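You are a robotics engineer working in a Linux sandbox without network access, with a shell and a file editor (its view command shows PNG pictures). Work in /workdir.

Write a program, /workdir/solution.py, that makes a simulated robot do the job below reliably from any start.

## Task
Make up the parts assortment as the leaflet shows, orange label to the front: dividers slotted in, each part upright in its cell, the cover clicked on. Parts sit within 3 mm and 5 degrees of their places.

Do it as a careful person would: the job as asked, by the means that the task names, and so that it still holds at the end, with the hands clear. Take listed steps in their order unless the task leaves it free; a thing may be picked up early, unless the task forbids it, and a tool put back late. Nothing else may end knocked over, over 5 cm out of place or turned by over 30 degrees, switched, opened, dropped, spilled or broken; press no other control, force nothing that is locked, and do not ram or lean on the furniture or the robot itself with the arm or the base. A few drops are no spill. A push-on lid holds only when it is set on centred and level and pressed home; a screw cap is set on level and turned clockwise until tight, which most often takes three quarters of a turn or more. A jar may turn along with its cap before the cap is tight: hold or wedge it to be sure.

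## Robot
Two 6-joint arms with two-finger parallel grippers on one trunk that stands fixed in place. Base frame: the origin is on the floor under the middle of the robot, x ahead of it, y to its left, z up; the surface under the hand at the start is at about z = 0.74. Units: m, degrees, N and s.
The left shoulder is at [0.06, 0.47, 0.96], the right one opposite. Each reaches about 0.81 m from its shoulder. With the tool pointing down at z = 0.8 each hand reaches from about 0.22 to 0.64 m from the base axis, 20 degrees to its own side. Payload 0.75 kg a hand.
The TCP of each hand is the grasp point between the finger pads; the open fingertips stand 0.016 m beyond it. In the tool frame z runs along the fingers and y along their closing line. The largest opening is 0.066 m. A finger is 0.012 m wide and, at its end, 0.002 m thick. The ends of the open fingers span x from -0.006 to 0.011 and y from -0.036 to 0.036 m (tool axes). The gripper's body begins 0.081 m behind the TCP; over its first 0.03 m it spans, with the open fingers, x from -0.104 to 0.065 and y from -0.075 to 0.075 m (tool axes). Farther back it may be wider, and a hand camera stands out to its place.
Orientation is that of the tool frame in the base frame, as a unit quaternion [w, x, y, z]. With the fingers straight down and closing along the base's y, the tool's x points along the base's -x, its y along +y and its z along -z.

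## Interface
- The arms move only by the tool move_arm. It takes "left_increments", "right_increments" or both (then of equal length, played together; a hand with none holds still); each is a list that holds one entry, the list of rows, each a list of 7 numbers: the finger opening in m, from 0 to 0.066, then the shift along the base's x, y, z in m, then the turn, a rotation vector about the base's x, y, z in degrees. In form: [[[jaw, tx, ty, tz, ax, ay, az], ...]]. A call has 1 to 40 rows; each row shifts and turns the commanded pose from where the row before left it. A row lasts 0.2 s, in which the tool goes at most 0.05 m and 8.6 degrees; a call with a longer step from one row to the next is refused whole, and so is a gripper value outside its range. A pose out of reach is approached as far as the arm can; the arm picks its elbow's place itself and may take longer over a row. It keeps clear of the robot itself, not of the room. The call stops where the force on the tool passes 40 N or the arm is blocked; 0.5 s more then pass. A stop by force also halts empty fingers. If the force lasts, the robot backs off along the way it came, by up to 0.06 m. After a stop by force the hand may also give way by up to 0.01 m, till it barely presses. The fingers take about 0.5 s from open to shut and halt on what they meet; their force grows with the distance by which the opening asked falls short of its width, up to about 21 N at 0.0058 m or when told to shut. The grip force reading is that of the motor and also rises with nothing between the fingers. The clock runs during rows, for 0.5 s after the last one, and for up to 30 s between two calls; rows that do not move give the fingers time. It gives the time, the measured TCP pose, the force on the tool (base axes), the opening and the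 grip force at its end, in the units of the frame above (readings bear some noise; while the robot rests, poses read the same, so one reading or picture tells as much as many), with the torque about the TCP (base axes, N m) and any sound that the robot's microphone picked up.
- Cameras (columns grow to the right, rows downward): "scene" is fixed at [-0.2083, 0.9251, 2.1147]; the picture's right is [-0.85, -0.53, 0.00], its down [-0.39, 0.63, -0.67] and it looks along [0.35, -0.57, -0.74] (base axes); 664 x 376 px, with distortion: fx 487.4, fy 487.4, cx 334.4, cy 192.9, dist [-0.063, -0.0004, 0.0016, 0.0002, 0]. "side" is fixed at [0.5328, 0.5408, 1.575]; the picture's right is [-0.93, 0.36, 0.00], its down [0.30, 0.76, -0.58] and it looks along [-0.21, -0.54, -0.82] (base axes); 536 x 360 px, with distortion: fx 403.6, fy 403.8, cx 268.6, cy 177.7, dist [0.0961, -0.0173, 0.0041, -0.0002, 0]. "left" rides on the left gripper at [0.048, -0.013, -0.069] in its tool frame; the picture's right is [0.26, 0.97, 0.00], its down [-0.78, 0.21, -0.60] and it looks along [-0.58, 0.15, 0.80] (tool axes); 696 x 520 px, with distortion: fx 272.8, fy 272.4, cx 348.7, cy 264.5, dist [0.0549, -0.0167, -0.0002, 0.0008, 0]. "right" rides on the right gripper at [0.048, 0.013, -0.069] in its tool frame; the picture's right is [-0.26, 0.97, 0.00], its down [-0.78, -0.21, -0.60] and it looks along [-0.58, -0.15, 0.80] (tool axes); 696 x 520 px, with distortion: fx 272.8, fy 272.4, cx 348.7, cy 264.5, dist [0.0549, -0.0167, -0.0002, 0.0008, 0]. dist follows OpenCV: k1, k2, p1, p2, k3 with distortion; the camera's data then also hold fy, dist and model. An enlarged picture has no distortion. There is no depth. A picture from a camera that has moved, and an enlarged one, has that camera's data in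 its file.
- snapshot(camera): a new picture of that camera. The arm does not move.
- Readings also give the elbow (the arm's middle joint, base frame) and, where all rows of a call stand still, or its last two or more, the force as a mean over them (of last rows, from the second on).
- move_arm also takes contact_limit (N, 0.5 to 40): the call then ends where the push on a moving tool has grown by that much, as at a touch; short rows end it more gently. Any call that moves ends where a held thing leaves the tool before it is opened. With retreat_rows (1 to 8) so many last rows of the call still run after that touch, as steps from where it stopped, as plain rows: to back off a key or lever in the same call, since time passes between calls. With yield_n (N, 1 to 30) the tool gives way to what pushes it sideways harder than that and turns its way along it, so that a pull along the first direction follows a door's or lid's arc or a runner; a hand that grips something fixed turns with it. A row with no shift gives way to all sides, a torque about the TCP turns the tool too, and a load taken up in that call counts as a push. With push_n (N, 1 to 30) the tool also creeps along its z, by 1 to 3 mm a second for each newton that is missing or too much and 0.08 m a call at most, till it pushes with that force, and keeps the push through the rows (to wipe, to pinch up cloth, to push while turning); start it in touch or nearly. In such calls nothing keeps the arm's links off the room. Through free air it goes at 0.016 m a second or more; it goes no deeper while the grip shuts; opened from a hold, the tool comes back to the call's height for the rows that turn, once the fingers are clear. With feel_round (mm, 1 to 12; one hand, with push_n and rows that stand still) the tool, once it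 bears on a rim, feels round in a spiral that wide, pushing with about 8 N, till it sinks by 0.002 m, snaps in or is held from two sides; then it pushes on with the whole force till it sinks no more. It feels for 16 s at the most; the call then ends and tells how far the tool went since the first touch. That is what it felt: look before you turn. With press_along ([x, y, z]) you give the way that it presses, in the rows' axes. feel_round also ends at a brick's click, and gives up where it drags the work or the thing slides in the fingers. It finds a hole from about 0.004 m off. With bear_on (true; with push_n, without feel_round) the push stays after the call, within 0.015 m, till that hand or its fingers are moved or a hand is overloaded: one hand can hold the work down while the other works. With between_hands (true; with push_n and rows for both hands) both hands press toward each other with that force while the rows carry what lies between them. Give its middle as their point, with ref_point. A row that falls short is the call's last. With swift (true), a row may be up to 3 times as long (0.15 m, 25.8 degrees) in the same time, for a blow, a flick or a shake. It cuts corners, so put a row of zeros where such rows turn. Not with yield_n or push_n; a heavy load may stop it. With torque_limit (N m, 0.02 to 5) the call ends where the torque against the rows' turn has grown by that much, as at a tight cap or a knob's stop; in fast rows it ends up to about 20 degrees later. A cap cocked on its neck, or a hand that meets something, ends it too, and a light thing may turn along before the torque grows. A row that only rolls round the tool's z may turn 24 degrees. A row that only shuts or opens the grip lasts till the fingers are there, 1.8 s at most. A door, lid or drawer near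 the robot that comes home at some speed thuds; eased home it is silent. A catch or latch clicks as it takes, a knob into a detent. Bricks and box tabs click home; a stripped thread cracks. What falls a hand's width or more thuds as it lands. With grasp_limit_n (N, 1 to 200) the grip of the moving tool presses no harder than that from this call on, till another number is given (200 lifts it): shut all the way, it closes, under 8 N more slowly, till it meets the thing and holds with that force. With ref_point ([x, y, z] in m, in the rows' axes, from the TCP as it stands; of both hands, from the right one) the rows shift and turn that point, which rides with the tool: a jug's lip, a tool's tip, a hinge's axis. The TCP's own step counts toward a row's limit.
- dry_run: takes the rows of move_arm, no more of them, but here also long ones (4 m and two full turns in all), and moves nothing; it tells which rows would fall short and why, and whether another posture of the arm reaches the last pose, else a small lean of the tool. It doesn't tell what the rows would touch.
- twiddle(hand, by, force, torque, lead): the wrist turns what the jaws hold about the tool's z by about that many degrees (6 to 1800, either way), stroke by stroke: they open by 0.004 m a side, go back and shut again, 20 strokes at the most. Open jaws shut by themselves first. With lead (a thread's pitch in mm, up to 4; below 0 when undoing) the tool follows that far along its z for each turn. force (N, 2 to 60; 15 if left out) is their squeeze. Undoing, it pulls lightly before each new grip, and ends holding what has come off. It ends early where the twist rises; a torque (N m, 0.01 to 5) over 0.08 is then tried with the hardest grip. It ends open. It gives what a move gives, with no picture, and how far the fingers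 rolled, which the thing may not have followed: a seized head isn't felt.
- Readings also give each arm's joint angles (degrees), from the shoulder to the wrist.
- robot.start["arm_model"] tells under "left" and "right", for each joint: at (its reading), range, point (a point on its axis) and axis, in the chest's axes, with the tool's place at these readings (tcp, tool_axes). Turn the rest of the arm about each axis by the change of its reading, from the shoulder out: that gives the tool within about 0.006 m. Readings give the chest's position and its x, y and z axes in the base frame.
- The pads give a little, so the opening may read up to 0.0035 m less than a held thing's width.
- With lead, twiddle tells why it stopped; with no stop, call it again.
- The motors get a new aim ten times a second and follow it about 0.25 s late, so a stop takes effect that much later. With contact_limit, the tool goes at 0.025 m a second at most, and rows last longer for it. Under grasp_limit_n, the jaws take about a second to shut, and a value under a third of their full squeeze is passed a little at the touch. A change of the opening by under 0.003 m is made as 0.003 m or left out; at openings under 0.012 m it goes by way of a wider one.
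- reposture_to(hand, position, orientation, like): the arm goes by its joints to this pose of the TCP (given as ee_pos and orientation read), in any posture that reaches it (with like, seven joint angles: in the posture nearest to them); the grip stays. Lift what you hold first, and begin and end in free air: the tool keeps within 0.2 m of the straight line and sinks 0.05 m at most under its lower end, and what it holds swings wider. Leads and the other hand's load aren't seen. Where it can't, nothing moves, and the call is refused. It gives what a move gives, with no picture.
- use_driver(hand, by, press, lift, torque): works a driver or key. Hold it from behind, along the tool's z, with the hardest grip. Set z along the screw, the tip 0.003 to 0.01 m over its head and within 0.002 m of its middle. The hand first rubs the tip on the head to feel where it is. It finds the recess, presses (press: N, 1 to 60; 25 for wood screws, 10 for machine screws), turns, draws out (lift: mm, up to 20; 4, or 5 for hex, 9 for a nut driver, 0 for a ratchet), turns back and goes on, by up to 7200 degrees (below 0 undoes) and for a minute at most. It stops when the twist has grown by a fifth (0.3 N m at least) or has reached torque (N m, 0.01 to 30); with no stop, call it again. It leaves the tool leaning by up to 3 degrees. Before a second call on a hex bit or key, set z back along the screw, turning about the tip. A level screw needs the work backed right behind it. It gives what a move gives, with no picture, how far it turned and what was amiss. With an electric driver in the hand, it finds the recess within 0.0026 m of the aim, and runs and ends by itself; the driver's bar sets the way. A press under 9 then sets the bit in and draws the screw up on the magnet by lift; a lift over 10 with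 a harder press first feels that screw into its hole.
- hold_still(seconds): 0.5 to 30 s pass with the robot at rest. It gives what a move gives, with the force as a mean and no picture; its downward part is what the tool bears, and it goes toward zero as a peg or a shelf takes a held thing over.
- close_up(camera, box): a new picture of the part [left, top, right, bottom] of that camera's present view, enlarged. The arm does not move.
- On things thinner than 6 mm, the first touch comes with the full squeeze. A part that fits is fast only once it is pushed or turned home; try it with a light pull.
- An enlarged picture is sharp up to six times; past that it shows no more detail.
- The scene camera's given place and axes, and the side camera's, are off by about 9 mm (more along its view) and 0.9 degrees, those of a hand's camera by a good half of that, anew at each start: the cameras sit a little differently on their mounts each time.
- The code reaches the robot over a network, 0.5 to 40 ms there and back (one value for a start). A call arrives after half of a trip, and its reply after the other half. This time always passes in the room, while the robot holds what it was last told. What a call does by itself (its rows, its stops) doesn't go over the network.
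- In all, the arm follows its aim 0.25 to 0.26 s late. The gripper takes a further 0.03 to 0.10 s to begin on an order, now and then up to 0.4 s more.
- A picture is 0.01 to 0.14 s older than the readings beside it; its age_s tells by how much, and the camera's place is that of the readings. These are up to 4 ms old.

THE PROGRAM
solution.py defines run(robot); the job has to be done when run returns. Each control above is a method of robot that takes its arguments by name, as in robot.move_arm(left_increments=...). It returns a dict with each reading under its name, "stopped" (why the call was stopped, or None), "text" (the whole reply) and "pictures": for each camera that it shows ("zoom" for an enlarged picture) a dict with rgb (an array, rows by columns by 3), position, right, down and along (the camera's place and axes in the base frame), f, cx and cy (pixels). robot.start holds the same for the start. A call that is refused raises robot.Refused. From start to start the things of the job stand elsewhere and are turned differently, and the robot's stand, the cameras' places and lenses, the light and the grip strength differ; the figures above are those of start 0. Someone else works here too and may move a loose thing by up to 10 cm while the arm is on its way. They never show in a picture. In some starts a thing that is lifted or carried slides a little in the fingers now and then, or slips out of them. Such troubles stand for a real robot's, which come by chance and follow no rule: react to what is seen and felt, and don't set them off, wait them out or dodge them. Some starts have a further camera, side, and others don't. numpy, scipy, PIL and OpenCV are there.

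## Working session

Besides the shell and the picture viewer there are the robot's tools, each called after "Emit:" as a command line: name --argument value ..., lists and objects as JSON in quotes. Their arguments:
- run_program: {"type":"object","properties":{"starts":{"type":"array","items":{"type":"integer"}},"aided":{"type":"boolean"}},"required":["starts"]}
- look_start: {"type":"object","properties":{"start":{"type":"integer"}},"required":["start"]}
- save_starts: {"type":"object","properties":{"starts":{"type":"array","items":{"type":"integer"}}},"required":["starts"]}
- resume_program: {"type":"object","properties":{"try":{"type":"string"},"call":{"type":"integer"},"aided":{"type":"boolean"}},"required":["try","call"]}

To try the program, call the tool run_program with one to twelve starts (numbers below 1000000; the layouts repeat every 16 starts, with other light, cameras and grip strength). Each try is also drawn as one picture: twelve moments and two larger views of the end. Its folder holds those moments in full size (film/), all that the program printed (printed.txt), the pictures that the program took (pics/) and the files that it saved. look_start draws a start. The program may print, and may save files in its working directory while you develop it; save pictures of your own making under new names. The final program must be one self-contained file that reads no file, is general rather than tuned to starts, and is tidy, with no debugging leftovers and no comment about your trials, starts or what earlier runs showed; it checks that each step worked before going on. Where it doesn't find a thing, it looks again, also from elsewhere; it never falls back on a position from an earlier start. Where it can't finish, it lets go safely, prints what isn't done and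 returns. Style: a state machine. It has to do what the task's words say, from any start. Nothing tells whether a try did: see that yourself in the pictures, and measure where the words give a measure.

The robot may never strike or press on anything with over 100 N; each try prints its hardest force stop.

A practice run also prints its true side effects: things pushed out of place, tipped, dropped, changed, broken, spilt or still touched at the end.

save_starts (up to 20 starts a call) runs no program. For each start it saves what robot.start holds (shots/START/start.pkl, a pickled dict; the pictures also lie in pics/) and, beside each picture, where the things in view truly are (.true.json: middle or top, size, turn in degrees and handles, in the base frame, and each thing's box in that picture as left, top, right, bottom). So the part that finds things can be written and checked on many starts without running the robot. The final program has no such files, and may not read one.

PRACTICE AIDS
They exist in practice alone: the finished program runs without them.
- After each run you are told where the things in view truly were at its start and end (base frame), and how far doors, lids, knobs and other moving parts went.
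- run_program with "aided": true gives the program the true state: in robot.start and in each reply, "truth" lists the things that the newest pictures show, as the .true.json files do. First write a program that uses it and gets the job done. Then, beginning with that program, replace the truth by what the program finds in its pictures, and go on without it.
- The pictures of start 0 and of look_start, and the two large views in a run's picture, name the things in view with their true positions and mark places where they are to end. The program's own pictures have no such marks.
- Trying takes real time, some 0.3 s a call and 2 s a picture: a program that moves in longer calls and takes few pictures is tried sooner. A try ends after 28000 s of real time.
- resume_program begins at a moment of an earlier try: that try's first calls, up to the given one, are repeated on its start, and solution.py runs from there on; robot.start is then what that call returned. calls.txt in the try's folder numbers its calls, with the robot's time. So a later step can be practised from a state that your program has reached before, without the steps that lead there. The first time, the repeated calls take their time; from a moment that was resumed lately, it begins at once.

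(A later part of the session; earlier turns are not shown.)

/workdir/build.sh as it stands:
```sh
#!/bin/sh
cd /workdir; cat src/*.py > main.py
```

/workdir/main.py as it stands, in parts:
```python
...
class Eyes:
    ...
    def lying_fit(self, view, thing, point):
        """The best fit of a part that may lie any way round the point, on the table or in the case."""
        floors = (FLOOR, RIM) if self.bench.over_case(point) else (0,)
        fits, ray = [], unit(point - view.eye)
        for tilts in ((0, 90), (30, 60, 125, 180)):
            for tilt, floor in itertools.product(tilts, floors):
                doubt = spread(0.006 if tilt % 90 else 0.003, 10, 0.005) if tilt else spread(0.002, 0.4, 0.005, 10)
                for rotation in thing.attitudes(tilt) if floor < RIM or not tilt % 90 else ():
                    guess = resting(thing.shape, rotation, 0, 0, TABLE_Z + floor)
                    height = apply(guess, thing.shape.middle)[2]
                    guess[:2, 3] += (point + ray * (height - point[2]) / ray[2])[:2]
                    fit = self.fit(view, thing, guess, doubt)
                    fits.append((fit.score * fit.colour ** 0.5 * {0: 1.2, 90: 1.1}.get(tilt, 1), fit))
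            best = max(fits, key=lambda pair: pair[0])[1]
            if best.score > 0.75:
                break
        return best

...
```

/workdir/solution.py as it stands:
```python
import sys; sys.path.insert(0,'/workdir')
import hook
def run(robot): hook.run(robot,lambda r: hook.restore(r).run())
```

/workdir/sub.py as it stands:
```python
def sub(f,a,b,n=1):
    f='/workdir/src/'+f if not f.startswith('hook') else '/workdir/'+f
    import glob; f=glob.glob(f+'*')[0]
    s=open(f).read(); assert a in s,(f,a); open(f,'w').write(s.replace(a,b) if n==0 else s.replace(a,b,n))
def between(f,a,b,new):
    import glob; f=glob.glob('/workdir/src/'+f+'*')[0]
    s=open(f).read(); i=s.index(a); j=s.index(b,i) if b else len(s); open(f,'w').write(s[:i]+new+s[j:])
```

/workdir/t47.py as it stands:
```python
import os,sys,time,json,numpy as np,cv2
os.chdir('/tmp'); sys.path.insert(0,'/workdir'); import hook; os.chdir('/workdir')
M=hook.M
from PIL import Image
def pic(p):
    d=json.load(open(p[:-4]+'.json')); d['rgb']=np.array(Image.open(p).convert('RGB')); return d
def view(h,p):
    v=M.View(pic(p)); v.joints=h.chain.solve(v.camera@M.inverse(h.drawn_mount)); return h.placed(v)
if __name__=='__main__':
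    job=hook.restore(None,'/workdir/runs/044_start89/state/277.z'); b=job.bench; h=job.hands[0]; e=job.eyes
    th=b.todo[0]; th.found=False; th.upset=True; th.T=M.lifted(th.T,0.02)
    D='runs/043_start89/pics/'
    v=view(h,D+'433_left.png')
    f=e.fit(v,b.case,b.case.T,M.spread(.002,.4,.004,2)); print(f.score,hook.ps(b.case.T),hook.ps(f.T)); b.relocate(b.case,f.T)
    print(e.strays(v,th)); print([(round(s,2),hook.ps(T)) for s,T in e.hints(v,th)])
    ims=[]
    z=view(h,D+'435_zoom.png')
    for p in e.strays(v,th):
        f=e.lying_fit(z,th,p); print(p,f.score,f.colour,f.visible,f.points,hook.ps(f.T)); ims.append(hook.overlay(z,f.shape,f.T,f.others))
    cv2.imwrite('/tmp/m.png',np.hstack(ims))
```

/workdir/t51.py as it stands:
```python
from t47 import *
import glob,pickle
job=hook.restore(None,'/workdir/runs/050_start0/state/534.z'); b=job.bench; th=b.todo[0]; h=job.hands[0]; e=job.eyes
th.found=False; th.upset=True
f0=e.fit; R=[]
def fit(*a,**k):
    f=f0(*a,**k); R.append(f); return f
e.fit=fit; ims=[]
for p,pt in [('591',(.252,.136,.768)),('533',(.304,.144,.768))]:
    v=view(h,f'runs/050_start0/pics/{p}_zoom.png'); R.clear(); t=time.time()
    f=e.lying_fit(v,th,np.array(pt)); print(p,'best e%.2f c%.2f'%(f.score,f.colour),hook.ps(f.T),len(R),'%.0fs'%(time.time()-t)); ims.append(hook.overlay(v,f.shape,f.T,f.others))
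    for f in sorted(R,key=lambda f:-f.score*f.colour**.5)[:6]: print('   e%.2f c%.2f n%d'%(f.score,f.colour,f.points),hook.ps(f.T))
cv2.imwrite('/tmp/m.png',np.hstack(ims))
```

```bash
cd /workdir && sed -i 's#state/534.z#state/478.z#; s#\[(.591.,(.252,.136,.768)),(.533.,(.304,.144,.768))\]#[("533",(.304,.144,.768)),("550",(.296,.14,.768))]#' t51.py && python3 t51.py
```

```text
533 best e0.79 c0.77 (324.5 138.8 18.4 y-176.3 t97.9) 30 11s
   e0.79 c0.77 n136 (324.5 138.8 18.4 y-176.3 t97.9)
   e0.75 c0.74 n154 (306.0 122.8 18.2 y86.5 t94.5)
   e0.71 c0.74 n235 (305.9 123.0 18.7 y86.4 t94.5)
   e0.68 c0.75 n182 (306.6 122.2 17.8 y87.0 t95.8)
   e0.66 c0.76 n337 (324.1 138.2 16.9 y-176.1 t94.8)
   e0.73 c0.57 n186 (279.5 145.7 29.7 y-11.4 t90.1)
550 best e0.75 c0.71 (313.9 130.3 18.0 y177.1 t99.5) 180 73s
   e0.87 c0.61 n123 (275.3 137.7 15.6 y-6.3 t92.9)
   e0.81 c0.71 n172 (294.8 133.4 31.8 y72.1 t177.4)
   e0.80 c0.70 n169 (294.8 133.4 32.0 y91.9 t177.5)
   e0.81 c0.68 n107 (294.8 133.3 31.6 y163.3 t174.6)
   e0.76 c0.70 n134 (292.6 115.0 19.6 y76.0 t97.0)
   e0.75 c0.71 n104 (313.9 130.3 18.0 y177.1 t99.5)
```

```bash
cd /workdir && cat > e.py <<'EOF'
from sub import *
sub('70','((0, 90), (30, 60, 125, 180))','((0, 90, 180), (30, 60, 125))')
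EOF
python3 e.py; sh build.sh; python3 t51.py; python3 unused.py; awk 'length>120' main.py; cp main.py main_v6.py
```

```text
533 best e0.79 c0.77 (324.5 138.8 18.4 y-176.3 t97.9) 36 12s
   e0.86 c0.79 n147 (306.3 140.6 30.2 y45.0 t172.5)
   e0.81 c0.76 n159 (305.9 140.9 31.5 y88.5 t177.0)
   e0.79 c0.77 n136 (324.5 138.8 18.4 y-176.3 t97.9)
   e0.79 c0.76 n164 (305.8 140.9 31.7 y99.6 t177.3)
   e0.79 c0.76 n166 (305.8 141.0 31.8 y107.4 t177.4)
   e0.77 c0.75 n153 (305.6 141.1 32.6 y60.0 t178.0)
550 best e0.75 c0.71 (313.9 130.3 18.0 y177.1 t99.5) 180 71s
   e0.87 c0.61 n123 (275.3 137.7 15.6 y-6.3 t92.9)
   e0.81 c0.71 n172 (294.8 133.4 31.8 y72.1 t177.4)
   e0.80 c0.70 n169 (294.8 133.4 32.0 y91.9 t177.5)
   e0.81 c0.68 n107 (294.8 133.3 31.6 y163.3 t174.6)
   e0.76 c0.70 n134 (292.6 115.0 19.6 y76.0 t97.0)
   e0.75 c0.71 n104 (313.9 130.3 18.0 y177.1 t99.5)
```

```bash
cd /workdir && cat > e.py <<'EOF'
from sub import *
sub('70','{0: 1.2, 90: 1.1}.get(tilt, 1)','{0: 1.2, 90: 1.1, 180: 1.1}.get(tilt, 1)')
EOF
python3 e.py; sh build.sh; python3 unused.py; awk 'length>120' main.py; cp main.py main_v6.py; cp main.py solution.py; cat chk.py | head -40; grep -nE "open\(|import " solution.py
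```

```text
import glob,re,sys,numpy as np,collections
first=[];last=[];diff=[];after=[];yaw=[]; byname=collections.defaultdict(list)
for f in sorted(sum([glob.glob('runs/%s_*/log.txt'%a) for a in sys.argv[1:]],[])):
    seq=collections.defaultdict(list)
    for l in open(f):
        m=re.match(r'\s+CHECK (\w+) .*(True|False) \[(.*)\]',l)
        if m and m[1] not in('white','orange','cover'): seq[m[1]].append((m[2]=='True',np.array(m[3].split(),float)))
    for k,s in seq.items():
        first.append(np.hypot(*s[0][1][:2])); last.append(np.hypot(*s[-1][1][:2])); byname[k].append(first[-1])
        if k in('silver','pink','yellow','gold'): yaw.append(abs(s[-1][1][5]))
        for a,b in zip(s,s[1:]):
            if a[0]: diff.append((np.hypot(*(a[1]-b[1])[:2]),k,f[5:-8]))
            else: after.append(np.hypot(*b[1][:2]))
P=lambda x:np.percentile(x,[50,75,90,97,100]).round(1)
print('first',len(first),P(first),'last',P(last),'after adjust',len(after),P(after),'yaw',P(yaw)); print('repeat',P([d[0] for d in diff]),[(round(d[0],1),*d[1:]) for d in sorted(diff)[-8:]])
print({k:round(float(np.mean(v)),1) for k,v in byname.items()})
8:import collections
9:import functools
10:import itertools
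12:import cv2
13:import numpy as np
14:from scipy import ndimage
15:from scipy.linalg import block_diag
16:from scipy.spatial import ConvexHull, cKDTree
17:from scipy.spatial.transform import Rotation
```

Emit:
run_program --starts '[96,97,98,99,100,101,102,103,104,105,106,107]'

```text
start 96: the program ran to its end; ended at 880 s after 605 calls; force stops 0; side effects: none; picture: runs/051_start96/film.png
truly, at the start (base frame, m): grey assortment case middle [0.47, -0.014, 0.752], turned -99.0 degrees; long white divider middle [0.288, -0.311, 0.754], turned -78.0 degrees; long white divider middle [0.32, -0.305, 0.754], turned -78.0 degrees; short orange divider middle [0.352, -0.298, 0.754], turned -78.0 degrees; short orange divider middle [0.385, -0.291, 0.754], turned -78.0 degrees; silver capacitor middle [0.556, 0.236, 0.763], turned -10.0 degrees; red wire spool middle [0.304, 0.201, 0.758], turned -180.0 degrees; yellow transformer middle [0.317, -0.09, 0.759], turned 137.0 degrees; green pilot lamp middle [0.659, 0.236, 0.761], turned -3.0 degrees; copper choke middle [0.336, -0.175, 0.758], turned -39.0 degrees; pink capacitor middle [0.456, 0.278, 0.761], turned 85.0 degrees; gold heat sink middle [0.387, 0.205, 0.757], turned 107.0 degrees; cream rheostat middle [0.617, -0.088, 0.763], turned -10.0 degrees; fluted black knob middle [0.385, 0.133, 0.757], turned 127.0 degrees; clear cover middle [0.559, -0.349, 0.775], turned -92.0 degrees; divider stand middle [0.336, -0.301, 0.745], turned -78.0 degrees
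truly, at the end (base frame, m): grey assortment case middle [0.348, -0.008, 0.752], turned -93.0 degrees; long white divider middle [0.373, -0.009, 0.754], turned -93.0 degrees; long white divider middle [0.323, -0.007, 0.754], turned -93.0 degrees; short orange divider middle [0.347, -0.035, 0.754], turned 177.0 degrees; short orange divider middle [0.35, 0.02, 0.754], turned 177.0 degrees; silver capacitor middle [0.402, 0.044, 0.767], turned -94.0 degrees; red wire spool middle [0.398, -0.01, 0.762], turned -154.0 degrees; yellow transformer middle [0.396, -0.065, 0.763], turned 86.0 degrees; green pilot lamp middle [0.35, 0.047, 0.765], turned 11.0 degrees; copper choke middle [0.347, -0.007, 0.762], turned -84.0 degrees; pink capacitor middle [0.345, -0.062, 0.765], turned 87.0 degrees; gold heat sink middle [0.298, 0.05, 0.761], turned 87.0 degrees; cream rheostat middle [0.296, -0.005, 0.767], turned 1.0 degrees; fluted black knob middle [0.294, -0.06, 0.761], turned 125.0 degrees; clear cover middle [0.348, -0.008, 0.788], turned -93.0 degrees; divider stand middle [0.333, -0.302, 0.745], turned -79.0 degrees
The assortment is made up.

start 97: the program ran to its end; ended at 791 s after 554 calls; force stops 0; side effects: none; picture: runs/051_start97/film.png
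truly, at the start (base frame, m): grey assortment case middle [0.467, -0.037, 0.752], turned 1.0 degrees; long white divider middle [0.296, -0.284, 0.754], turned -81.0 degrees; long white divider middle [0.328, -0.278, 0.754], turned -81.0 degrees; short orange divider middle [0.361, -0.273, 0.754], turned -81.0 degrees; short orange divider middle [0.393, -0.268, 0.754], turned -81.0 degrees; silver capacitor middle [0.348, 0.255, 0.763], turned 11.0 degrees; red wire spool middle [0.605, 0.111, 0.758], turned -112.0 degrees; yellow transformer middle [0.327, -0.106, 0.759], turned 63.0 degrees; green pilot lamp middle [0.367, 0.378, 0.761], turned -42.0 degrees; copper choke middle [0.629, -0.085, 0.758], turned -46.0 degrees; pink capacitor middle [0.306, -0.007, 0.761], turned 106.0 degrees; gold heat sink middle [0.477, 0.287, 0.757], turned 28.0 degrees; cream rheostat middle [0.561, 0.226, 0.763], turned 34.0 degrees; fluted black knob middle [0.416, 0.089, 0.757], turned 96.0 degrees; clear cover middle [0.556, -0.284, 0.775], turned -95.0 degrees; divider stand middle [0.344, -0.276, 0.745], turned -81.0 degrees
truly, at the end (base frame, m): grey assortment case middle [0.343, -0.006, 0.752], turned -88.0 degrees; long white divider middle [0.368, -0.005, 0.754], turned -88.0 degrees; long white divider middle [0.317, -0.007, 0.754], turned -88.0 degrees; short orange divider middle [0.344, -0.033, 0.754], turned -178.0 degrees; short orange divider middle [0.342, 0.022, 0.754], turned -177.0 degrees; silver capacitor middle [0.392, 0.052, 0.767], turned -88.0 degrees; red wire spool middle [0.393, -0.003, 0.762], turned -109.0 degrees; yellow transformer middle [0.395, -0.057, 0.763], turned 92.0 degrees; green pilot lamp middle [0.34, 0.049, 0.765], turned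 -56.0 degrees; copper choke middle [0.343, -0.006, 0.762], turned -100.0 degrees; pink capacitor middle [0.344, -0.059, 0.765], turned 92.0 degrees; gold heat sink middle [0.289, 0.047, 0.761], turned 92.0 degrees; cream rheostat middle [0.29, -0.007, 0.767], turned -70.0 degrees; fluted black knob middle [0.293, -0.062, 0.761], turned 99.0 degrees; clear cover middle [0.343, -0.006, 0.788], turned -88.0 degrees; divider stand middle [0.34, -0.277, 0.745], turned -81.0 degrees
The assortment is made up.

start 98: the program ran to its end; ended at 734 s after 520 calls; force stops 0; side effects: none; picture: runs/051_start98/film.png
truly, at the start (base frame, m): grey assortment case middle [0.361, -0.029, 0.752], turned 115.0 degrees; long white divider middle [0.269, -0.294, 0.754], turned -95.0 degrees; long white divider middle [0.302, -0.297, 0.754], turned -95.0 degrees; short orange divider middle [0.335, -0.299, 0.754], turned -95.0 degrees; short orange divider middle [0.367, -0.302, 0.754], turned -95.0 degrees; silver capacitor middle [0.48, 0.301, 0.763], turned 156.0 degrees; red wire spool middle [0.572, -0.032, 0.758], turned 74.0 degrees; yellow transformer middle [0.267, 0.154, 0.759], turned -143.0 degrees; green pilot lamp middle [0.625, 0.244, 0.761], turned -10.0 degrees; copper choke middle [0.457, 0.147, 0.758], turned -130.0 degrees; pink capacitor middle [0.503, 0.229, 0.761], turned 27.0 degrees; gold heat sink middle [0.359, 0.156, 0.757], turned -141.0 degrees; cream rheostat middle [0.256, 0.297, 0.763], turned -168.0 degrees; fluted black knob middle [0.642, 0.346, 0.757], turned 173.0 degrees; clear cover middle [0.489, -0.305, 0.775], turned -85.0 degrees; divider stand middle [0.318, -0.298, 0.745], turned -95.0 degrees
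truly, at the end (base frame, m): grey assortment case middle [0.336, 0.004, 0.752], turned -90.0 degrees; long white divider middle [0.362, 0.004, 0.754], turned -90.0 degrees; long white divider middle [0.311, 0.004, 0.754], turned -90.0 degrees; short orange divider middle [0.336, -0.024, 0.754], turned 180.0 degrees; short orange divider middle [0.337, 0.032, 0.754], turned -180.0 degrees; silver capacitor middle [0.387, 0.059, 0.767], turned 90.0 degrees; red wire spool middle [0.387, 0.003, 0.762], turned 75.0 degrees; yellow transformer middle [0.388, -0.051, 0.763], turned -90.0 degrees; green pilot lamp middle [0.336, 0.058, 0.765], turned -18.0 degrees; copper choke middle [0.337, 0.004, 0.762], turned -128.0 degrees; pink capacitor middle [0.336, -0.051, 0.765], turned 89.0 degrees; gold heat sink middle [0.284, 0.058, 0.761], turned -90.0 degrees; cream rheostat middle [0.286, 0.005, 0.767], turned -137.0 degrees; fluted black knob middle [0.285, -0.05, 0.761], turned 55.0 degrees; clear cover middle [0.336, 0.004, 0.788], turned -90.0 degrees; divider stand middle [0.319, -0.298, 0.745], turned -94.0 degrees
The assortment is made up.

start 99: the program ran to its end; ended at 784 s after 549 calls; force stops 0; side effects: none; picture: runs/051_start99/film.png
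truly, at the start (base frame, m): grey assortment case middle [0.421, -0.034, 0.752], turned -95.0 degrees; long white divider middle [0.29, -0.276, 0.754], turned -76.0 degrees; long white divider middle [0.322, -0.268, 0.754], turned -76.0 degrees; short orange divider middle [0.354, -0.26, 0.754], turned -76.0 degrees; short orange divider middle [0.386, -0.252, 0.754], turned -76.0 degrees; silver capacitor middle [0.381, 0.392, 0.763], turned 3.0 degrees; red wire spool middle [0.578, -0.032, 0.758], turned -172.0 degrees; yellow transformer middle [0.488, 0.132, 0.759], turned 91.0 degrees; green pilot lamp middle [0.328, 0.25, 0.761], turned 145.0 degrees; copper choke middle [0.513, 0.205, 0.758], turned 143.0 degrees; pink capacitor middle [0.596, 0.298, 0.761], turned 21.0 degrees; gold heat sink middle [0.243, 0.169, 0.757], turned -65.0 degrees; cream rheostat middle [0.349, 0.131, 0.763], turned -31.0 degrees; fluted black knob middle [0.588, 0.101, 0.757], turned -110.0 degrees; clear cover middle [0.531, -0.252, 0.775], turned -96.0 degrees; divider stand middle [0.338, -0.264, 0.745], turned -76.0 degrees
truly, at the end (base frame, m): grey assortment case middle [0.347, -0.003, 0.752], turned -91.0 degrees; long white divider middle [0.372, -0.003, 0.754], turned -91.0 degrees; long white divider middle [0.321, -0.003, 0.754], turned -91.0 degrees; short orange divider middle [0.346, -0.03, 0.754], turned 179.0 degrees; short orange divider middle [0.347, 0.025, 0.754], turned 180.0 degrees; silver capacitor middle [0.398, 0.052, 0.767], turned -91.0 degrees; red wire spool middle [0.396, -0.003, 0.762], turned 127.0 degrees; yellow transformer middle [0.398, -0.058, 0.763], turned 90.0 degrees; green pilot lamp middle [0.348, 0.053, 0.765], turned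 144.0 degrees; copper choke middle [0.347, -0.003, 0.762], turned 128.0 degrees; pink capacitor middle [0.347, -0.058, 0.765], turned 89.0 degrees; gold heat sink middle [0.296, 0.053, 0.761], turned 89.0 degrees; cream rheostat middle [0.295, -0.002, 0.767], turned -13.0 degrees; fluted black knob middle [0.296, -0.057, 0.761], turned 144.0 degrees; clear cover middle [0.347, -0.003, 0.788], turned -91.0 degrees; divider stand middle [0.333, -0.265, 0.745], turned -77.0 degrees
The assortment is made up.

start 100: the program ran to its end; ended at 874 s after 593 calls; force stops 0; side effects: none; picture: runs/051_start100/film.png
truly, at the start (base frame, m): grey assortment case middle [0.561, -0.028, 0.752], turned -95.0 degrees; long white divider middle [0.329, -0.282, 0.754], turned -105.0 degrees; long white divider middle [0.36, -0.291, 0.754], turned -105.0 degrees; short orange divider middle [0.392, -0.3, 0.754], turned -105.0 degrees; short orange divider middle [0.424, -0.309, 0.754], turned -105.0 degrees; silver capacitor middle [0.341, 0.046, 0.763], turned 165.0 degrees; red wire spool middle [0.423, -0.055, 0.758], turned -176.0 degrees; yellow transformer middle [0.455, 0.188, 0.759], turned 171.0 degrees; green pilot lamp middle [0.376, 0.381, 0.761], turned 96.0 degrees; copper choke middle [0.304, -0.145, 0.758], turned 133.0 degrees; pink capacitor middle [0.517, 0.128, 0.761], turned -72.0 degrees; gold heat sink middle [0.378, 0.272, 0.757], turned -98.0 degrees; cream rheostat middle [0.492, 0.297, 0.763], turned 97.0 degrees; fluted black knob middle [0.374, 0.135, 0.757], turned -171.0 degrees; clear cover middle [0.546, -0.336, 0.775], turned -90.0 degrees; divider stand middle [0.376, -0.295, 0.745], turned -105.0 degrees
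truly, at the end (base frame, m): grey assortment case middle [0.341, -0.007, 0.752], turned -91.0 degrees; long white divider middle [0.367, -0.008, 0.754], turned -91.0 degrees; long white divider middle [0.316, -0.007, 0.754], turned -91.0 degrees; short orange divider middle [0.341, -0.035, 0.754], turned 179.0 degrees; short orange divider middle [0.342, 0.02, 0.754], turned 179.0 degrees; silver capacitor middle [0.393, 0.048, 0.767], turned 89.0 degrees; red wire spool middle [0.393, -0.007, 0.762], turned -101.0 degrees; yellow transformer middle [0.391, -0.062, 0.763], turned 89.0 degrees; green pilot lamp middle [0.343, 0.048, 0.765], turned -24.0 degrees; copper choke middle [0.342, -0.007, 0.762], turned 119.0 degrees; pink capacitor middle [0.34, -0.062, 0.765], turned -90.0 degrees; gold heat sink middle [0.29, 0.048, 0.761], turned -91.0 degrees; cream rheostat middle [0.29, -0.007, 0.767], turned 64.0 degrees; fluted black knob middle [0.29, -0.061, 0.761], turned -157.0 degrees; clear cover middle [0.341, -0.007, 0.788], turned -91.0 degrees; divider stand middle [0.372, -0.295, 0.745], turned -106.0 degrees
The assortment is made up.

start 101: the program ran to its end; ended at 768 s after 524 calls; force stops 0; side effects: none; picture: runs/051_start101/film.png
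truly, at the start (base frame, m): grey assortment case middle [0.508, 0.024, 0.752], turned -95.0 degrees; long white divider middle [0.284, -0.168, 0.754], turned -97.0 degrees; long white divider middle [0.317, -0.172, 0.754], turned -97.0 degrees; short orange divider middle [0.349, -0.176, 0.754], turned -97.0 degrees; short orange divider middle [0.382, -0.181, 0.754], turned -97.0 degrees; silver capacitor middle [0.319, 0.053, 0.763], turned -175.0 degrees; red wire spool middle [0.295, 0.284, 0.758], turned -126.0 degrees; yellow transformer middle [0.334, 0.166, 0.759], turned 21.0 degrees; green pilot lamp middle [0.388, 0.428, 0.761], turned 176.0 degrees; copper choke middle [0.327, 0.366, 0.758], turned 58.0 degrees; pink capacitor middle [0.375, 0.071, 0.761], turned 74.0 degrees; gold heat sink middle [0.61, 0.379, 0.757], turned 67.0 degrees; cream rheostat middle [0.716, 0.27, 0.763], turned 128.0 degrees; fluted black knob middle [0.624, 0.168, 0.757], turned 150.0 degrees; clear cover middle [0.552, -0.26, 0.775], turned -107.0 degrees; divider stand middle [0.333, -0.174, 0.745], turned -97.0 degrees
truly, at the end (base frame, m): grey assortment case middle [0.342, 0.02, 0.752], turned -88.0 degrees; long white divider middle [0.368, 0.021, 0.754], turned -89.0 degrees; long white divider middle [0.317, 0.02, 0.754], turned -89.0 degrees; short orange divider middle [0.343, -0.007, 0.754], turned -179.0 degrees; short orange divider middle [0.342, 0.048, 0.754], turned -178.0 degrees; silver capacitor middle [0.392, 0.076, 0.767], turned -89.0 degrees; red wire spool middle [0.392, 0.022, 0.762], turned -125.0 degrees; yellow transformer middle [0.395, -0.033, 0.763], turned -88.0 degrees; green pilot lamp middle [0.341, 0.076, 0.765], turned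 44.0 degrees; copper choke middle [0.342, 0.02, 0.762], turned 34.0 degrees; pink capacitor middle [0.343, -0.034, 0.765], turned 91.0 degrees; gold heat sink middle [0.288, 0.074, 0.761], turned 91.0 degrees; cream rheostat middle [0.29, 0.018, 0.767], turned -166.0 degrees; fluted black knob middle [0.294, -0.036, 0.761], turned 135.0 degrees; clear cover middle [0.342, 0.02, 0.788], turned -88.0 degrees; divider stand middle [0.329, -0.174, 0.745], turned -98.0 degrees
The assortment is made up.

start 102: the program ran to its end; ended at 1110 s after 769 calls; force stops 0; side effects: none; picture: runs/051_start102/film.png
truly, at the start (base frame, m): grey assortment case middle [0.403, -0.131, 0.752], turned 62.0 degrees; long white divider middle [0.316, -0.371, 0.754], turned -83.0 degrees; long white divider middle [0.348, -0.367, 0.754], turned -83.0 degrees; short orange divider middle [0.381, -0.362, 0.754], turned -83.0 degrees; short orange divider middle [0.414, -0.358, 0.754], turned -83.0 degrees; silver capacitor middle [0.564, 0.003, 0.763], turned 92.0 degrees; red wire spool middle [0.592, -0.189, 0.758], turned -115.0 degrees; yellow transformer middle [0.569, -0.079, 0.759], turned -98.0 degrees; green pilot lamp middle [0.31, 0.255, 0.761], turned -24.0 degrees; copper choke middle [0.491, 0.304, 0.758], turned 120.0 degrees; pink capacitor middle [0.328, 0.184, 0.761], turned -167.0 degrees; gold heat sink middle [0.727, 0.202, 0.757], turned 114.0 degrees; cream rheostat middle [0.3, 0.033, 0.763], turned 134.0 degrees; fluted black knob middle [0.57, 0.153, 0.757], turned 97.0 degrees; clear cover middle [0.547, -0.358, 0.775], turned -92.0 degrees; divider stand middle [0.365, -0.365, 0.745], turned -83.0 degrees
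truly, at the end (base frame, m): grey assortment case middle [0.334, -0.004, 0.752], turned -88.0 degrees; long white divider middle [0.36, -0.003, 0.754], turned -88.0 degrees; long white divider middle [0.309, -0.005, 0.754], turned -88.0 degrees; short orange divider middle [0.335, -0.031, 0.754], turned -178.0 degrees; short orange divider middle [0.333, 0.024, 0.754], turned -178.0 degrees; silver capacitor middle [0.384, 0.051, 0.767], turned 92.0 degrees; red wire spool middle [0.385, -0.003, 0.762], turned -101.0 degrees; yellow transformer middle [0.386, -0.058, 0.763], turned -88.0 degrees; green pilot lamp middle [0.332, 0.053, 0.765], turned -11.0 degrees; copper choke middle [0.334, -0.002, 0.762], turned 90.0 degrees; pink capacitor middle [0.336, -0.058, 0.765], turned -88.0 degrees; gold heat sink middle [0.28, 0.05, 0.761], turned -88.0 degrees; cream rheostat middle [0.282, -0.005, 0.767], turned 165.0 degrees; fluted black knob middle [0.283, -0.06, 0.761], turned 128.0 degrees; clear cover middle [0.334, -0.004, 0.788], turned -88.0 degrees; divider stand middle [0.361, -0.365, 0.745], turned -82.0 degrees
The cream rheostat left the fingers and is looked for.
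The assortment is made up.

start 103: the program ran to its end; ended at 882 s after 598 calls; force stops 0; side effects: none; picture: runs/051_start103/film.png
truly, at the start (base frame, m): grey assortment case middle [0.545, 0.047, 0.752], turned -90.0 degrees; long white divider middle [0.391, -0.224, 0.754], turned -86.0 degrees; long white divider middle [0.423, -0.222, 0.754], turned -86.0 degrees; short orange divider middle [0.456, -0.219, 0.754], turned -86.0 degrees; short orange divider middle [0.489, -0.217, 0.754], turned -86.0 degrees; silver capacitor middle [0.745, 0.364, 0.763], turned -167.0 degrees; red wire spool middle [0.533, 0.354, 0.758], turned 142.0 degrees; yellow transformer middle [0.568, 0.195, 0.759], turned 143.0 degrees; green pilot lamp middle [0.505, 0.286, 0.761], turned 154.0 degrees; copper choke middle [0.393, -0.084, 0.758], turned -32.0 degrees; pink capacitor middle [0.348, 0.077, 0.761], turned -39.0 degrees; gold heat sink middle [0.399, 0.364, 0.757], turned 89.0 degrees; cream rheostat middle [0.386, 0.236, 0.763], turned 43.0 degrees; fluted black knob middle [0.648, 0.393, 0.757], turned -162.0 degrees; clear cover middle [0.639, -0.249, 0.775], turned -156.0 degrees; divider stand middle [0.44, -0.22, 0.745], turned -86.0 degrees
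truly, at the end (base frame, m): grey assortment case middle [0.39, 0.005, 0.752], turned -89.0 degrees; long white divider middle [0.416, 0.005, 0.754], turned -89.0 degrees; long white divider middle [0.365, 0.004, 0.754], turned -89.0 degrees; short orange divider middle [0.391, -0.023, 0.754], turned -179.0 degrees; short orange divider middle [0.39, 0.032, 0.754], turned -179.0 degrees; silver capacitor middle [0.44, 0.061, 0.767], turned 91.0 degrees; red wire spool middle [0.442, 0.005, 0.762], turned 92.0 degrees; yellow transformer middle [0.441, -0.049, 0.763], turned 92.0 degrees; green pilot lamp middle [0.389, 0.059, 0.765], turned 141.0 degrees; copper choke middle [0.391, 0.004, 0.762], turned -55.0 degrees; pink capacitor middle [0.392, -0.051, 0.765], turned 90.0 degrees; gold heat sink middle [0.337, 0.059, 0.761], turned 91.0 degrees; cream rheostat middle [0.338, 0.004, 0.767], turned 29.0 degrees; fluted black knob middle [0.339, -0.052, 0.761], turned 161.0 degrees; clear cover middle [0.39, 0.005, 0.788], turned -89.0 degrees; divider stand middle [0.435, -0.221, 0.745], turned -87.0 degrees
The assortment is made up.

start 104: the program ran to its end; ended at 763 s after 540 calls; force stops 0; side effects: none; picture: runs/051_start104/film.png
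truly, at the start (base frame, m): grey assortment case middle [0.408, 0.044, 0.752], turned -164.0 degrees; long white divider middle [0.311, -0.247, 0.754], turned -60.0 degrees; long white divider middle [0.339, -0.23, 0.754], turned -60.0 degrees; short orange divider middle [0.368, -0.214, 0.754], turned -60.0 degrees; short orange divider middle [0.397, -0.197, 0.754], turned -60.0 degrees; silver capacitor middle [0.522, 0.373, 0.763], turned -165.0 degrees; red wire spool middle [0.562, 0.084, 0.758], turned -51.0 degrees; yellow transformer middle [0.46, 0.393, 0.759], turned 101.0 degrees; green pilot lamp middle [0.328, 0.466, 0.761], turned 52.0 degrees; copper choke middle [0.601, 0.156, 0.758], turned 102.0 degrees; pink capacitor middle [0.567, 0.239, 0.761], turned 104.0 degrees; gold heat sink middle [0.398, 0.299, 0.757], turned -146.0 degrees; cream rheostat middle [0.605, 0.345, 0.763], turned 144.0 degrees; fluted black knob middle [0.571, -0.012, 0.757], turned 88.0 degrees; clear cover middle [0.542, -0.229, 0.775], turned -84.0 degrees; divider stand middle [0.354, -0.222, 0.745], turned -60.0 degrees
truly, at the end (base frame, m): grey assortment case middle [0.343, 0.003, 0.752], turned -90.0 degrees; long white divider middle [0.369, 0.003, 0.754], turned -90.0 degrees; long white divider middle [0.318, 0.004, 0.754], turned -90.0 degrees; short orange divider middle [0.343, -0.024, 0.754], turned 180.0 degrees; short orange divider middle [0.344, 0.031, 0.754], turned 180.0 degrees; silver capacitor middle [0.393, 0.059, 0.767], turned 90.0 degrees; red wire spool middle [0.395, 0.004, 0.762], turned -66.0 degrees; yellow transformer middle [0.394, -0.051, 0.763], turned 90.0 degrees; green pilot lamp middle [0.343, 0.059, 0.765], turned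 50.0 degrees; copper choke middle [0.343, 0.004, 0.762], turned -3.0 degrees; pink capacitor middle [0.342, -0.052, 0.765], turned 90.0 degrees; gold heat sink middle [0.292, 0.058, 0.761], turned -90.0 degrees; cream rheostat middle [0.292, 0.003, 0.767], turned -157.0 degrees; fluted black knob middle [0.291, -0.051, 0.761], turned 40.0 degrees; clear cover middle [0.343, 0.003, 0.788], turned -90.0 degrees; divider stand middle [0.354, -0.223, 0.745], turned -61.0 degrees
The assortment is made up.

start 105: the program ran to its end; ended at 805 s after 545 calls; force stops 0; side effects: none; picture: runs/051_start105/film.png
truly, at the start (base frame, m): grey assortment case middle [0.536, -0.085, 0.752], turned 104.0 degrees; long white divider middle [0.323, -0.349, 0.754], turned -63.0 degrees; long white divider middle [0.353, -0.334, 0.754], turned -63.0 degrees; short orange divider middle [0.382, -0.319, 0.754], turned -63.0 degrees; short orange divider middle [0.412, -0.304, 0.754], turned -63.0 degrees; silver capacitor middle [0.398, 0.136, 0.763], turned -128.0 degrees; red wire spool middle [0.331, 0.163, 0.758], turned -117.0 degrees; yellow transformer middle [0.541, 0.393, 0.759], turned 138.0 degrees; green pilot lamp middle [0.59, 0.236, 0.761], turned -65.0 degrees; copper choke middle [0.594, 0.168, 0.758], turned 55.0 degrees; pink capacitor middle [0.54, 0.07, 0.761], turned 9.0 degrees; gold heat sink middle [0.305, 0.093, 0.757], turned 100.0 degrees; cream rheostat middle [0.468, 0.347, 0.763], turned -23.0 degrees; fluted black knob middle [0.423, 0.226, 0.757], turned 36.0 degrees; clear cover middle [0.562, -0.33, 0.775], turned -89.0 degrees; divider stand middle [0.368, -0.326, 0.745], turned -63.0 degrees
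truly, at the end (base frame, m): grey assortment case middle [0.34, 0.001, 0.752], turned -90.0 degrees; long white divider middle [0.365, 0.001, 0.754], turned -90.0 degrees; long white divider middle [0.314, 0.001, 0.754], turned 90.0 degrees; short orange divider middle [0.34, -0.027, 0.754], turned -180.0 degrees; short orange divider middle [0.34, 0.028, 0.754], turned -180.0 degrees; silver capacitor middle [0.391, 0.055, 0.767], turned -90.0 degrees; red wire spool middle [0.39, 0.0, 0.762], turned -68.0 degrees; yellow transformer middle [0.391, -0.054, 0.763], turned 90.0 degrees; green pilot lamp middle [0.34, 0.055, 0.765], turned -36.0 degrees; copper choke middle [0.34, 0.0, 0.762], turned 40.0 degrees; pink capacitor middle [0.34, -0.054, 0.765], turned -90.0 degrees; gold heat sink middle [0.288, 0.056, 0.761], turned -90.0 degrees; cream rheostat middle [0.288, 0.001, 0.767], turned -51.0 degrees; fluted black knob middle [0.289, -0.055, 0.761], turned 22.0 degrees; clear cover middle [0.34, 0.001, 0.788], turned -90.0 degrees; divider stand middle [0.366, -0.327, 0.745], turned -64.0 degrees
The assortment is made up.

start 106: the program ran to its end; ended at 870 s after 598 calls; force stops 0; side effects: none; picture: runs/051_start106/film.png
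truly, at the start (base frame, m): grey assortment case middle [0.45, -0.103, 0.752], turned -86.0 degrees; long white divider middle [0.321, -0.348, 0.754], turned -73.0 degrees; long white divider middle [0.352, -0.339, 0.754], turned -73.0 degrees; short orange divider middle [0.384, -0.329, 0.754], turned -73.0 degrees; short orange divider middle [0.415, -0.319, 0.754], turned -73.0 degrees; silver capacitor middle [0.486, 0.128, 0.763], turned -64.0 degrees; red wire spool middle [0.311, 0.24, 0.758], turned 133.0 degrees; yellow transformer middle [0.567, 0.036, 0.759], turned -22.0 degrees; green pilot lamp middle [0.444, 0.037, 0.761], turned -52.0 degrees; copper choke middle [0.392, 0.374, 0.758], turned 10.0 degrees; pink capacitor middle [0.418, 0.157, 0.761], turned -98.0 degrees; gold heat sink middle [0.316, 0.02, 0.757], turned -146.0 degrees; cream rheostat middle [0.491, 0.237, 0.763], turned 61.0 degrees; fluted black knob middle [0.621, 0.246, 0.757], turned 24.0 degrees; clear cover middle [0.539, -0.312, 0.775], turned -89.0 degrees; divider stand middle [0.368, -0.334, 0.745], turned -73.0 degrees
truly, at the end (base frame, m): grey assortment case middle [0.335, -0.008, 0.752], turned -86.0 degrees; long white divider middle [0.36, -0.006, 0.754], turned -86.0 degrees; long white divider middle [0.309, -0.01, 0.754], turned -86.0 degrees; short orange divider middle [0.337, -0.035, 0.754], turned -176.0 degrees; short orange divider middle [0.333, 0.019, 0.754], turned -177.0 degrees; silver capacitor middle [0.381, 0.05, 0.767], turned -86.0 degrees; red wire spool middle [0.384, -0.004, 0.762], turned 107.0 degrees; yellow transformer middle [0.389, -0.059, 0.763], turned -87.0 degrees; green pilot lamp middle [0.33, 0.047, 0.765], turned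 -2.0 degrees; copper choke middle [0.335, -0.008, 0.762], turned -12.0 degrees; pink capacitor middle [0.339, -0.063, 0.765], turned -87.0 degrees; gold heat sink middle [0.279, 0.043, 0.761], turned -87.0 degrees; cream rheostat middle [0.283, -0.011, 0.767], turned -39.0 degrees; fluted black knob middle [0.288, -0.065, 0.761], turned -89.0 degrees; clear cover middle [0.335, -0.008, 0.788], turned -87.0 degrees; divider stand middle [0.365, -0.335, 0.745], turned -73.0 degrees
The assortment is made up.

start 107: the program ran to its end; ended at 787 s after 541 calls; force stops 0; side effects: none; picture: runs/051_start107/film.png
truly, at the start (base frame, m): grey assortment case middle [0.475, 0.03, 0.752], turned -90.0 degrees; long white divider middle [0.333, -0.237, 0.754], turned -61.0 degrees; long white divider middle [0.362, -0.221, 0.754], turned -61.0 degrees; short orange divider middle [0.391, -0.206, 0.754], turned -61.0 degrees; short orange divider middle [0.42, -0.19, 0.754], turned -61.0 degrees; silver capacitor middle [0.341, 0.21, 0.763], turned -71.0 degrees; red wire spool middle [0.44, 0.316, 0.758], turned -60.0 degrees; yellow transformer middle [0.384, 0.488, 0.759], turned -16.0 degrees; green pilot lamp middle [0.614, 0.305, 0.761], turned -47.0 degrees; copper choke middle [0.479, 0.197, 0.758], turned -99.0 degrees; pink capacitor middle [0.326, 0.004, 0.761], turned 74.0 degrees; gold heat sink middle [0.455, 0.4, 0.757], turned 19.0 degrees; cream rheostat middle [0.616, 0.141, 0.763], turned 43.0 degrees; fluted black knob middle [0.612, -0.013, 0.757], turned 83.0 degrees; clear cover middle [0.588, -0.25, 0.775], turned -75.0 degrees; divider stand middle [0.376, -0.214, 0.745], turned -61.0 degrees
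truly, at the end (base frame, m): grey assortment case middle [0.351, 0.001, 0.752], turned -90.0 degrees; long white divider middle [0.376, 0.001, 0.754], turned -90.0 degrees; long white divider middle [0.325, 0.001, 0.754], turned -90.0 degrees; short orange divider middle [0.35, -0.027, 0.754], turned 180.0 degrees; short orange divider middle [0.351, 0.028, 0.754], turned 180.0 degrees; silver capacitor middle [0.401, 0.056, 0.767], turned -90.0 degrees; red wire spool middle [0.401, 0.001, 0.762], turned -76.0 degrees; yellow transformer middle [0.401, -0.054, 0.763], turned -90.0 degrees; green pilot lamp middle [0.351, 0.055, 0.765], turned -63.0 degrees; copper choke middle [0.351, 0.001, 0.762], turned -101.0 degrees; pink capacitor middle [0.35, -0.053, 0.765], turned 89.0 degrees; gold heat sink middle [0.298, 0.055, 0.761], turned 90.0 degrees; cream rheostat middle [0.301, 0.001, 0.767], turned -62.0 degrees; fluted black knob middle [0.299, -0.054, 0.761], turned 40.0 degrees; clear cover middle [0.351, 0.001, 0.788], turned -90.0 degrees; divider stand middle [0.373, -0.216, 0.745], turned -61.0 degrees
The assortment is made up.
```

```bash
cd /workdir && ls runs/051_start102 runs/051_start102/film | head -30; grep -rl "truly" runs/051_start102 2>/dev/null | head
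cat > /tmp/end.py <<'EOF'
import numpy as np
# case x y yaw | silver red yellow green copper pink gold cream knob (x y) | yaws silver yellow pink gold
D={96:"348 -8 -93|402 44 398 -10 396 -65 350 47 347 -7 345 -62 298 50 296 -5 294 -60|-94 86 87 87",
97:"343 -6 -88|392 52 393 -3 395 -57 340 49 343 -6 344 -59 289 47 290 -7 293 -62|-88 92 92 92",
98:"336 4 -90|387 59 387 3 388 -51 336 58 337 4 336 -51 284 58 286 5 285 -50|90 -90 89 -90",
99:"347 -3 -91|398 52 396 -3 398 -58 348 53 347 -3 347 -58 296 53 295 -2 296 -57|-91 90 89 89",
100:"341 -7 -91|393 48 393 -7 391 -62 343 48 342 -7 340 -62 290 48 290 -7 290 -61|89 89 -90 -91",
101:"342 20 -88.5|392 76 392 22 395 -33 341 76 342 20 343 -34 288 74 290 18 294 -36|-89 -88 91 91",
102:"334 -4 -88|384 51 385 -3 386 -58 332 53 334 -2 336 -58 280 50 282 -5 283 -60|92 -88 -88 -88",
103:"390 5 -89|440 61 442 5 441 -49 389 59 391 4 392 -51 337 59 338 4 339 -52|91 92 90 91",
104:"343 3 -90|393 59 395 4 394 -51 343 59 343 4 342 -52 292 58 292 3 291 -51|90 90 90 -90",
105:"340 1 -90|391 55 390 0 391 -54 340 55 340 0 340 -54 288 56 288 1 289 -55|-90 90 -90 -90",
106:"335 -8 -86.4|381 50 384 -4 389 -59 330 47 335 -8 339 -63 279 43 283 -11 288 -65|-86 -87 -87 -87",
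107:"351 1 -90|401 56 401 1 401 -54 351 55 351 1 350 -53 298 55 301 1 299 -54|-90 -90 89 90"}
W=np.array([(x,y) for y in(51,0,-51) for x in(-55,0,55)])
for s,t in D.items():
    c,p,y=[np.array(a.split(),float) for a in t.split('|')]; a=np.radians(c[2]); R=np.array([[np.cos(a),-np.sin(a)],[np.sin(a),np.cos(a)]])
    e=np.linalg.norm((p.reshape(-1,2)-c[:2])@R-W,axis=1); print(s,e.round(1),'max',e.max().round(1),'yaw',np.abs((y-c[2]+90)%180-90).max().round(1))
EOF
python3 /tmp/end.py
```

```text
runs/051_start102:
calls.txt
film
film.png
pics
printed.txt
solution.py

runs/051_start102/film:
00_0s.png
01_44s.png
02_83s.png
03_122s.png
04_183s.png
05_260s.png
06_400s.png
07_552s.png
08_724s.png
09_847s.png
10_995s.png
11_1110s.png
96 [0.3 1.1 0.6 0.9 1.4 0.9 2.  1.1 0.3] max 2.0 yaw 1.0
97 [1.3 1.6 2.4 1.1 0.  2.2 1.1 2.2 1.2] max 2.4 yaw 0.0
98 [0.  1.  1.  1.  1.  0.  1.4 1.4 1. ] max 1.4 yaw 1.0
99 [1.3 2.2 1.3 1.  0.  1.  1.  1.  1. ] max 2.2 yaw 1.0
100 [0.9 1.3 0.9 1.  1.  0.  1.3 0.9 1. ] max 1.3 yaw 1.0
101 [0.6 1.2 0.9 1.1 0.  1.1 1.6 1.2 1.6] max 1.6 yaw 0.5
102 [2.  0.8 1.2 2.  2.  1.  1.4 1.3 2.1] max 2.1 yaw 0.0
103 [0.1 1.3 1.  1.  1.4 1.4 1.1 1.  1.5] max 1.5 yaw 1.0
104 [1.4 1.4 1.  1.  1.  1.  0.  0.  1.4] max 1.4 yaw 0.0
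105 [1.  1.4 0.  1.  1.  0.  1.  1.  1. ] max 1.4 yaw 0.0
106 [1.4 2.1 0.8 1.6 0.  0.6 1.8 1.1 1.2] max 2.1 yaw 0.6
107 [1.  1.  1.  1.  0.  1.4 2.2 1.  1. ] max 2.2 yaw 1.0
```

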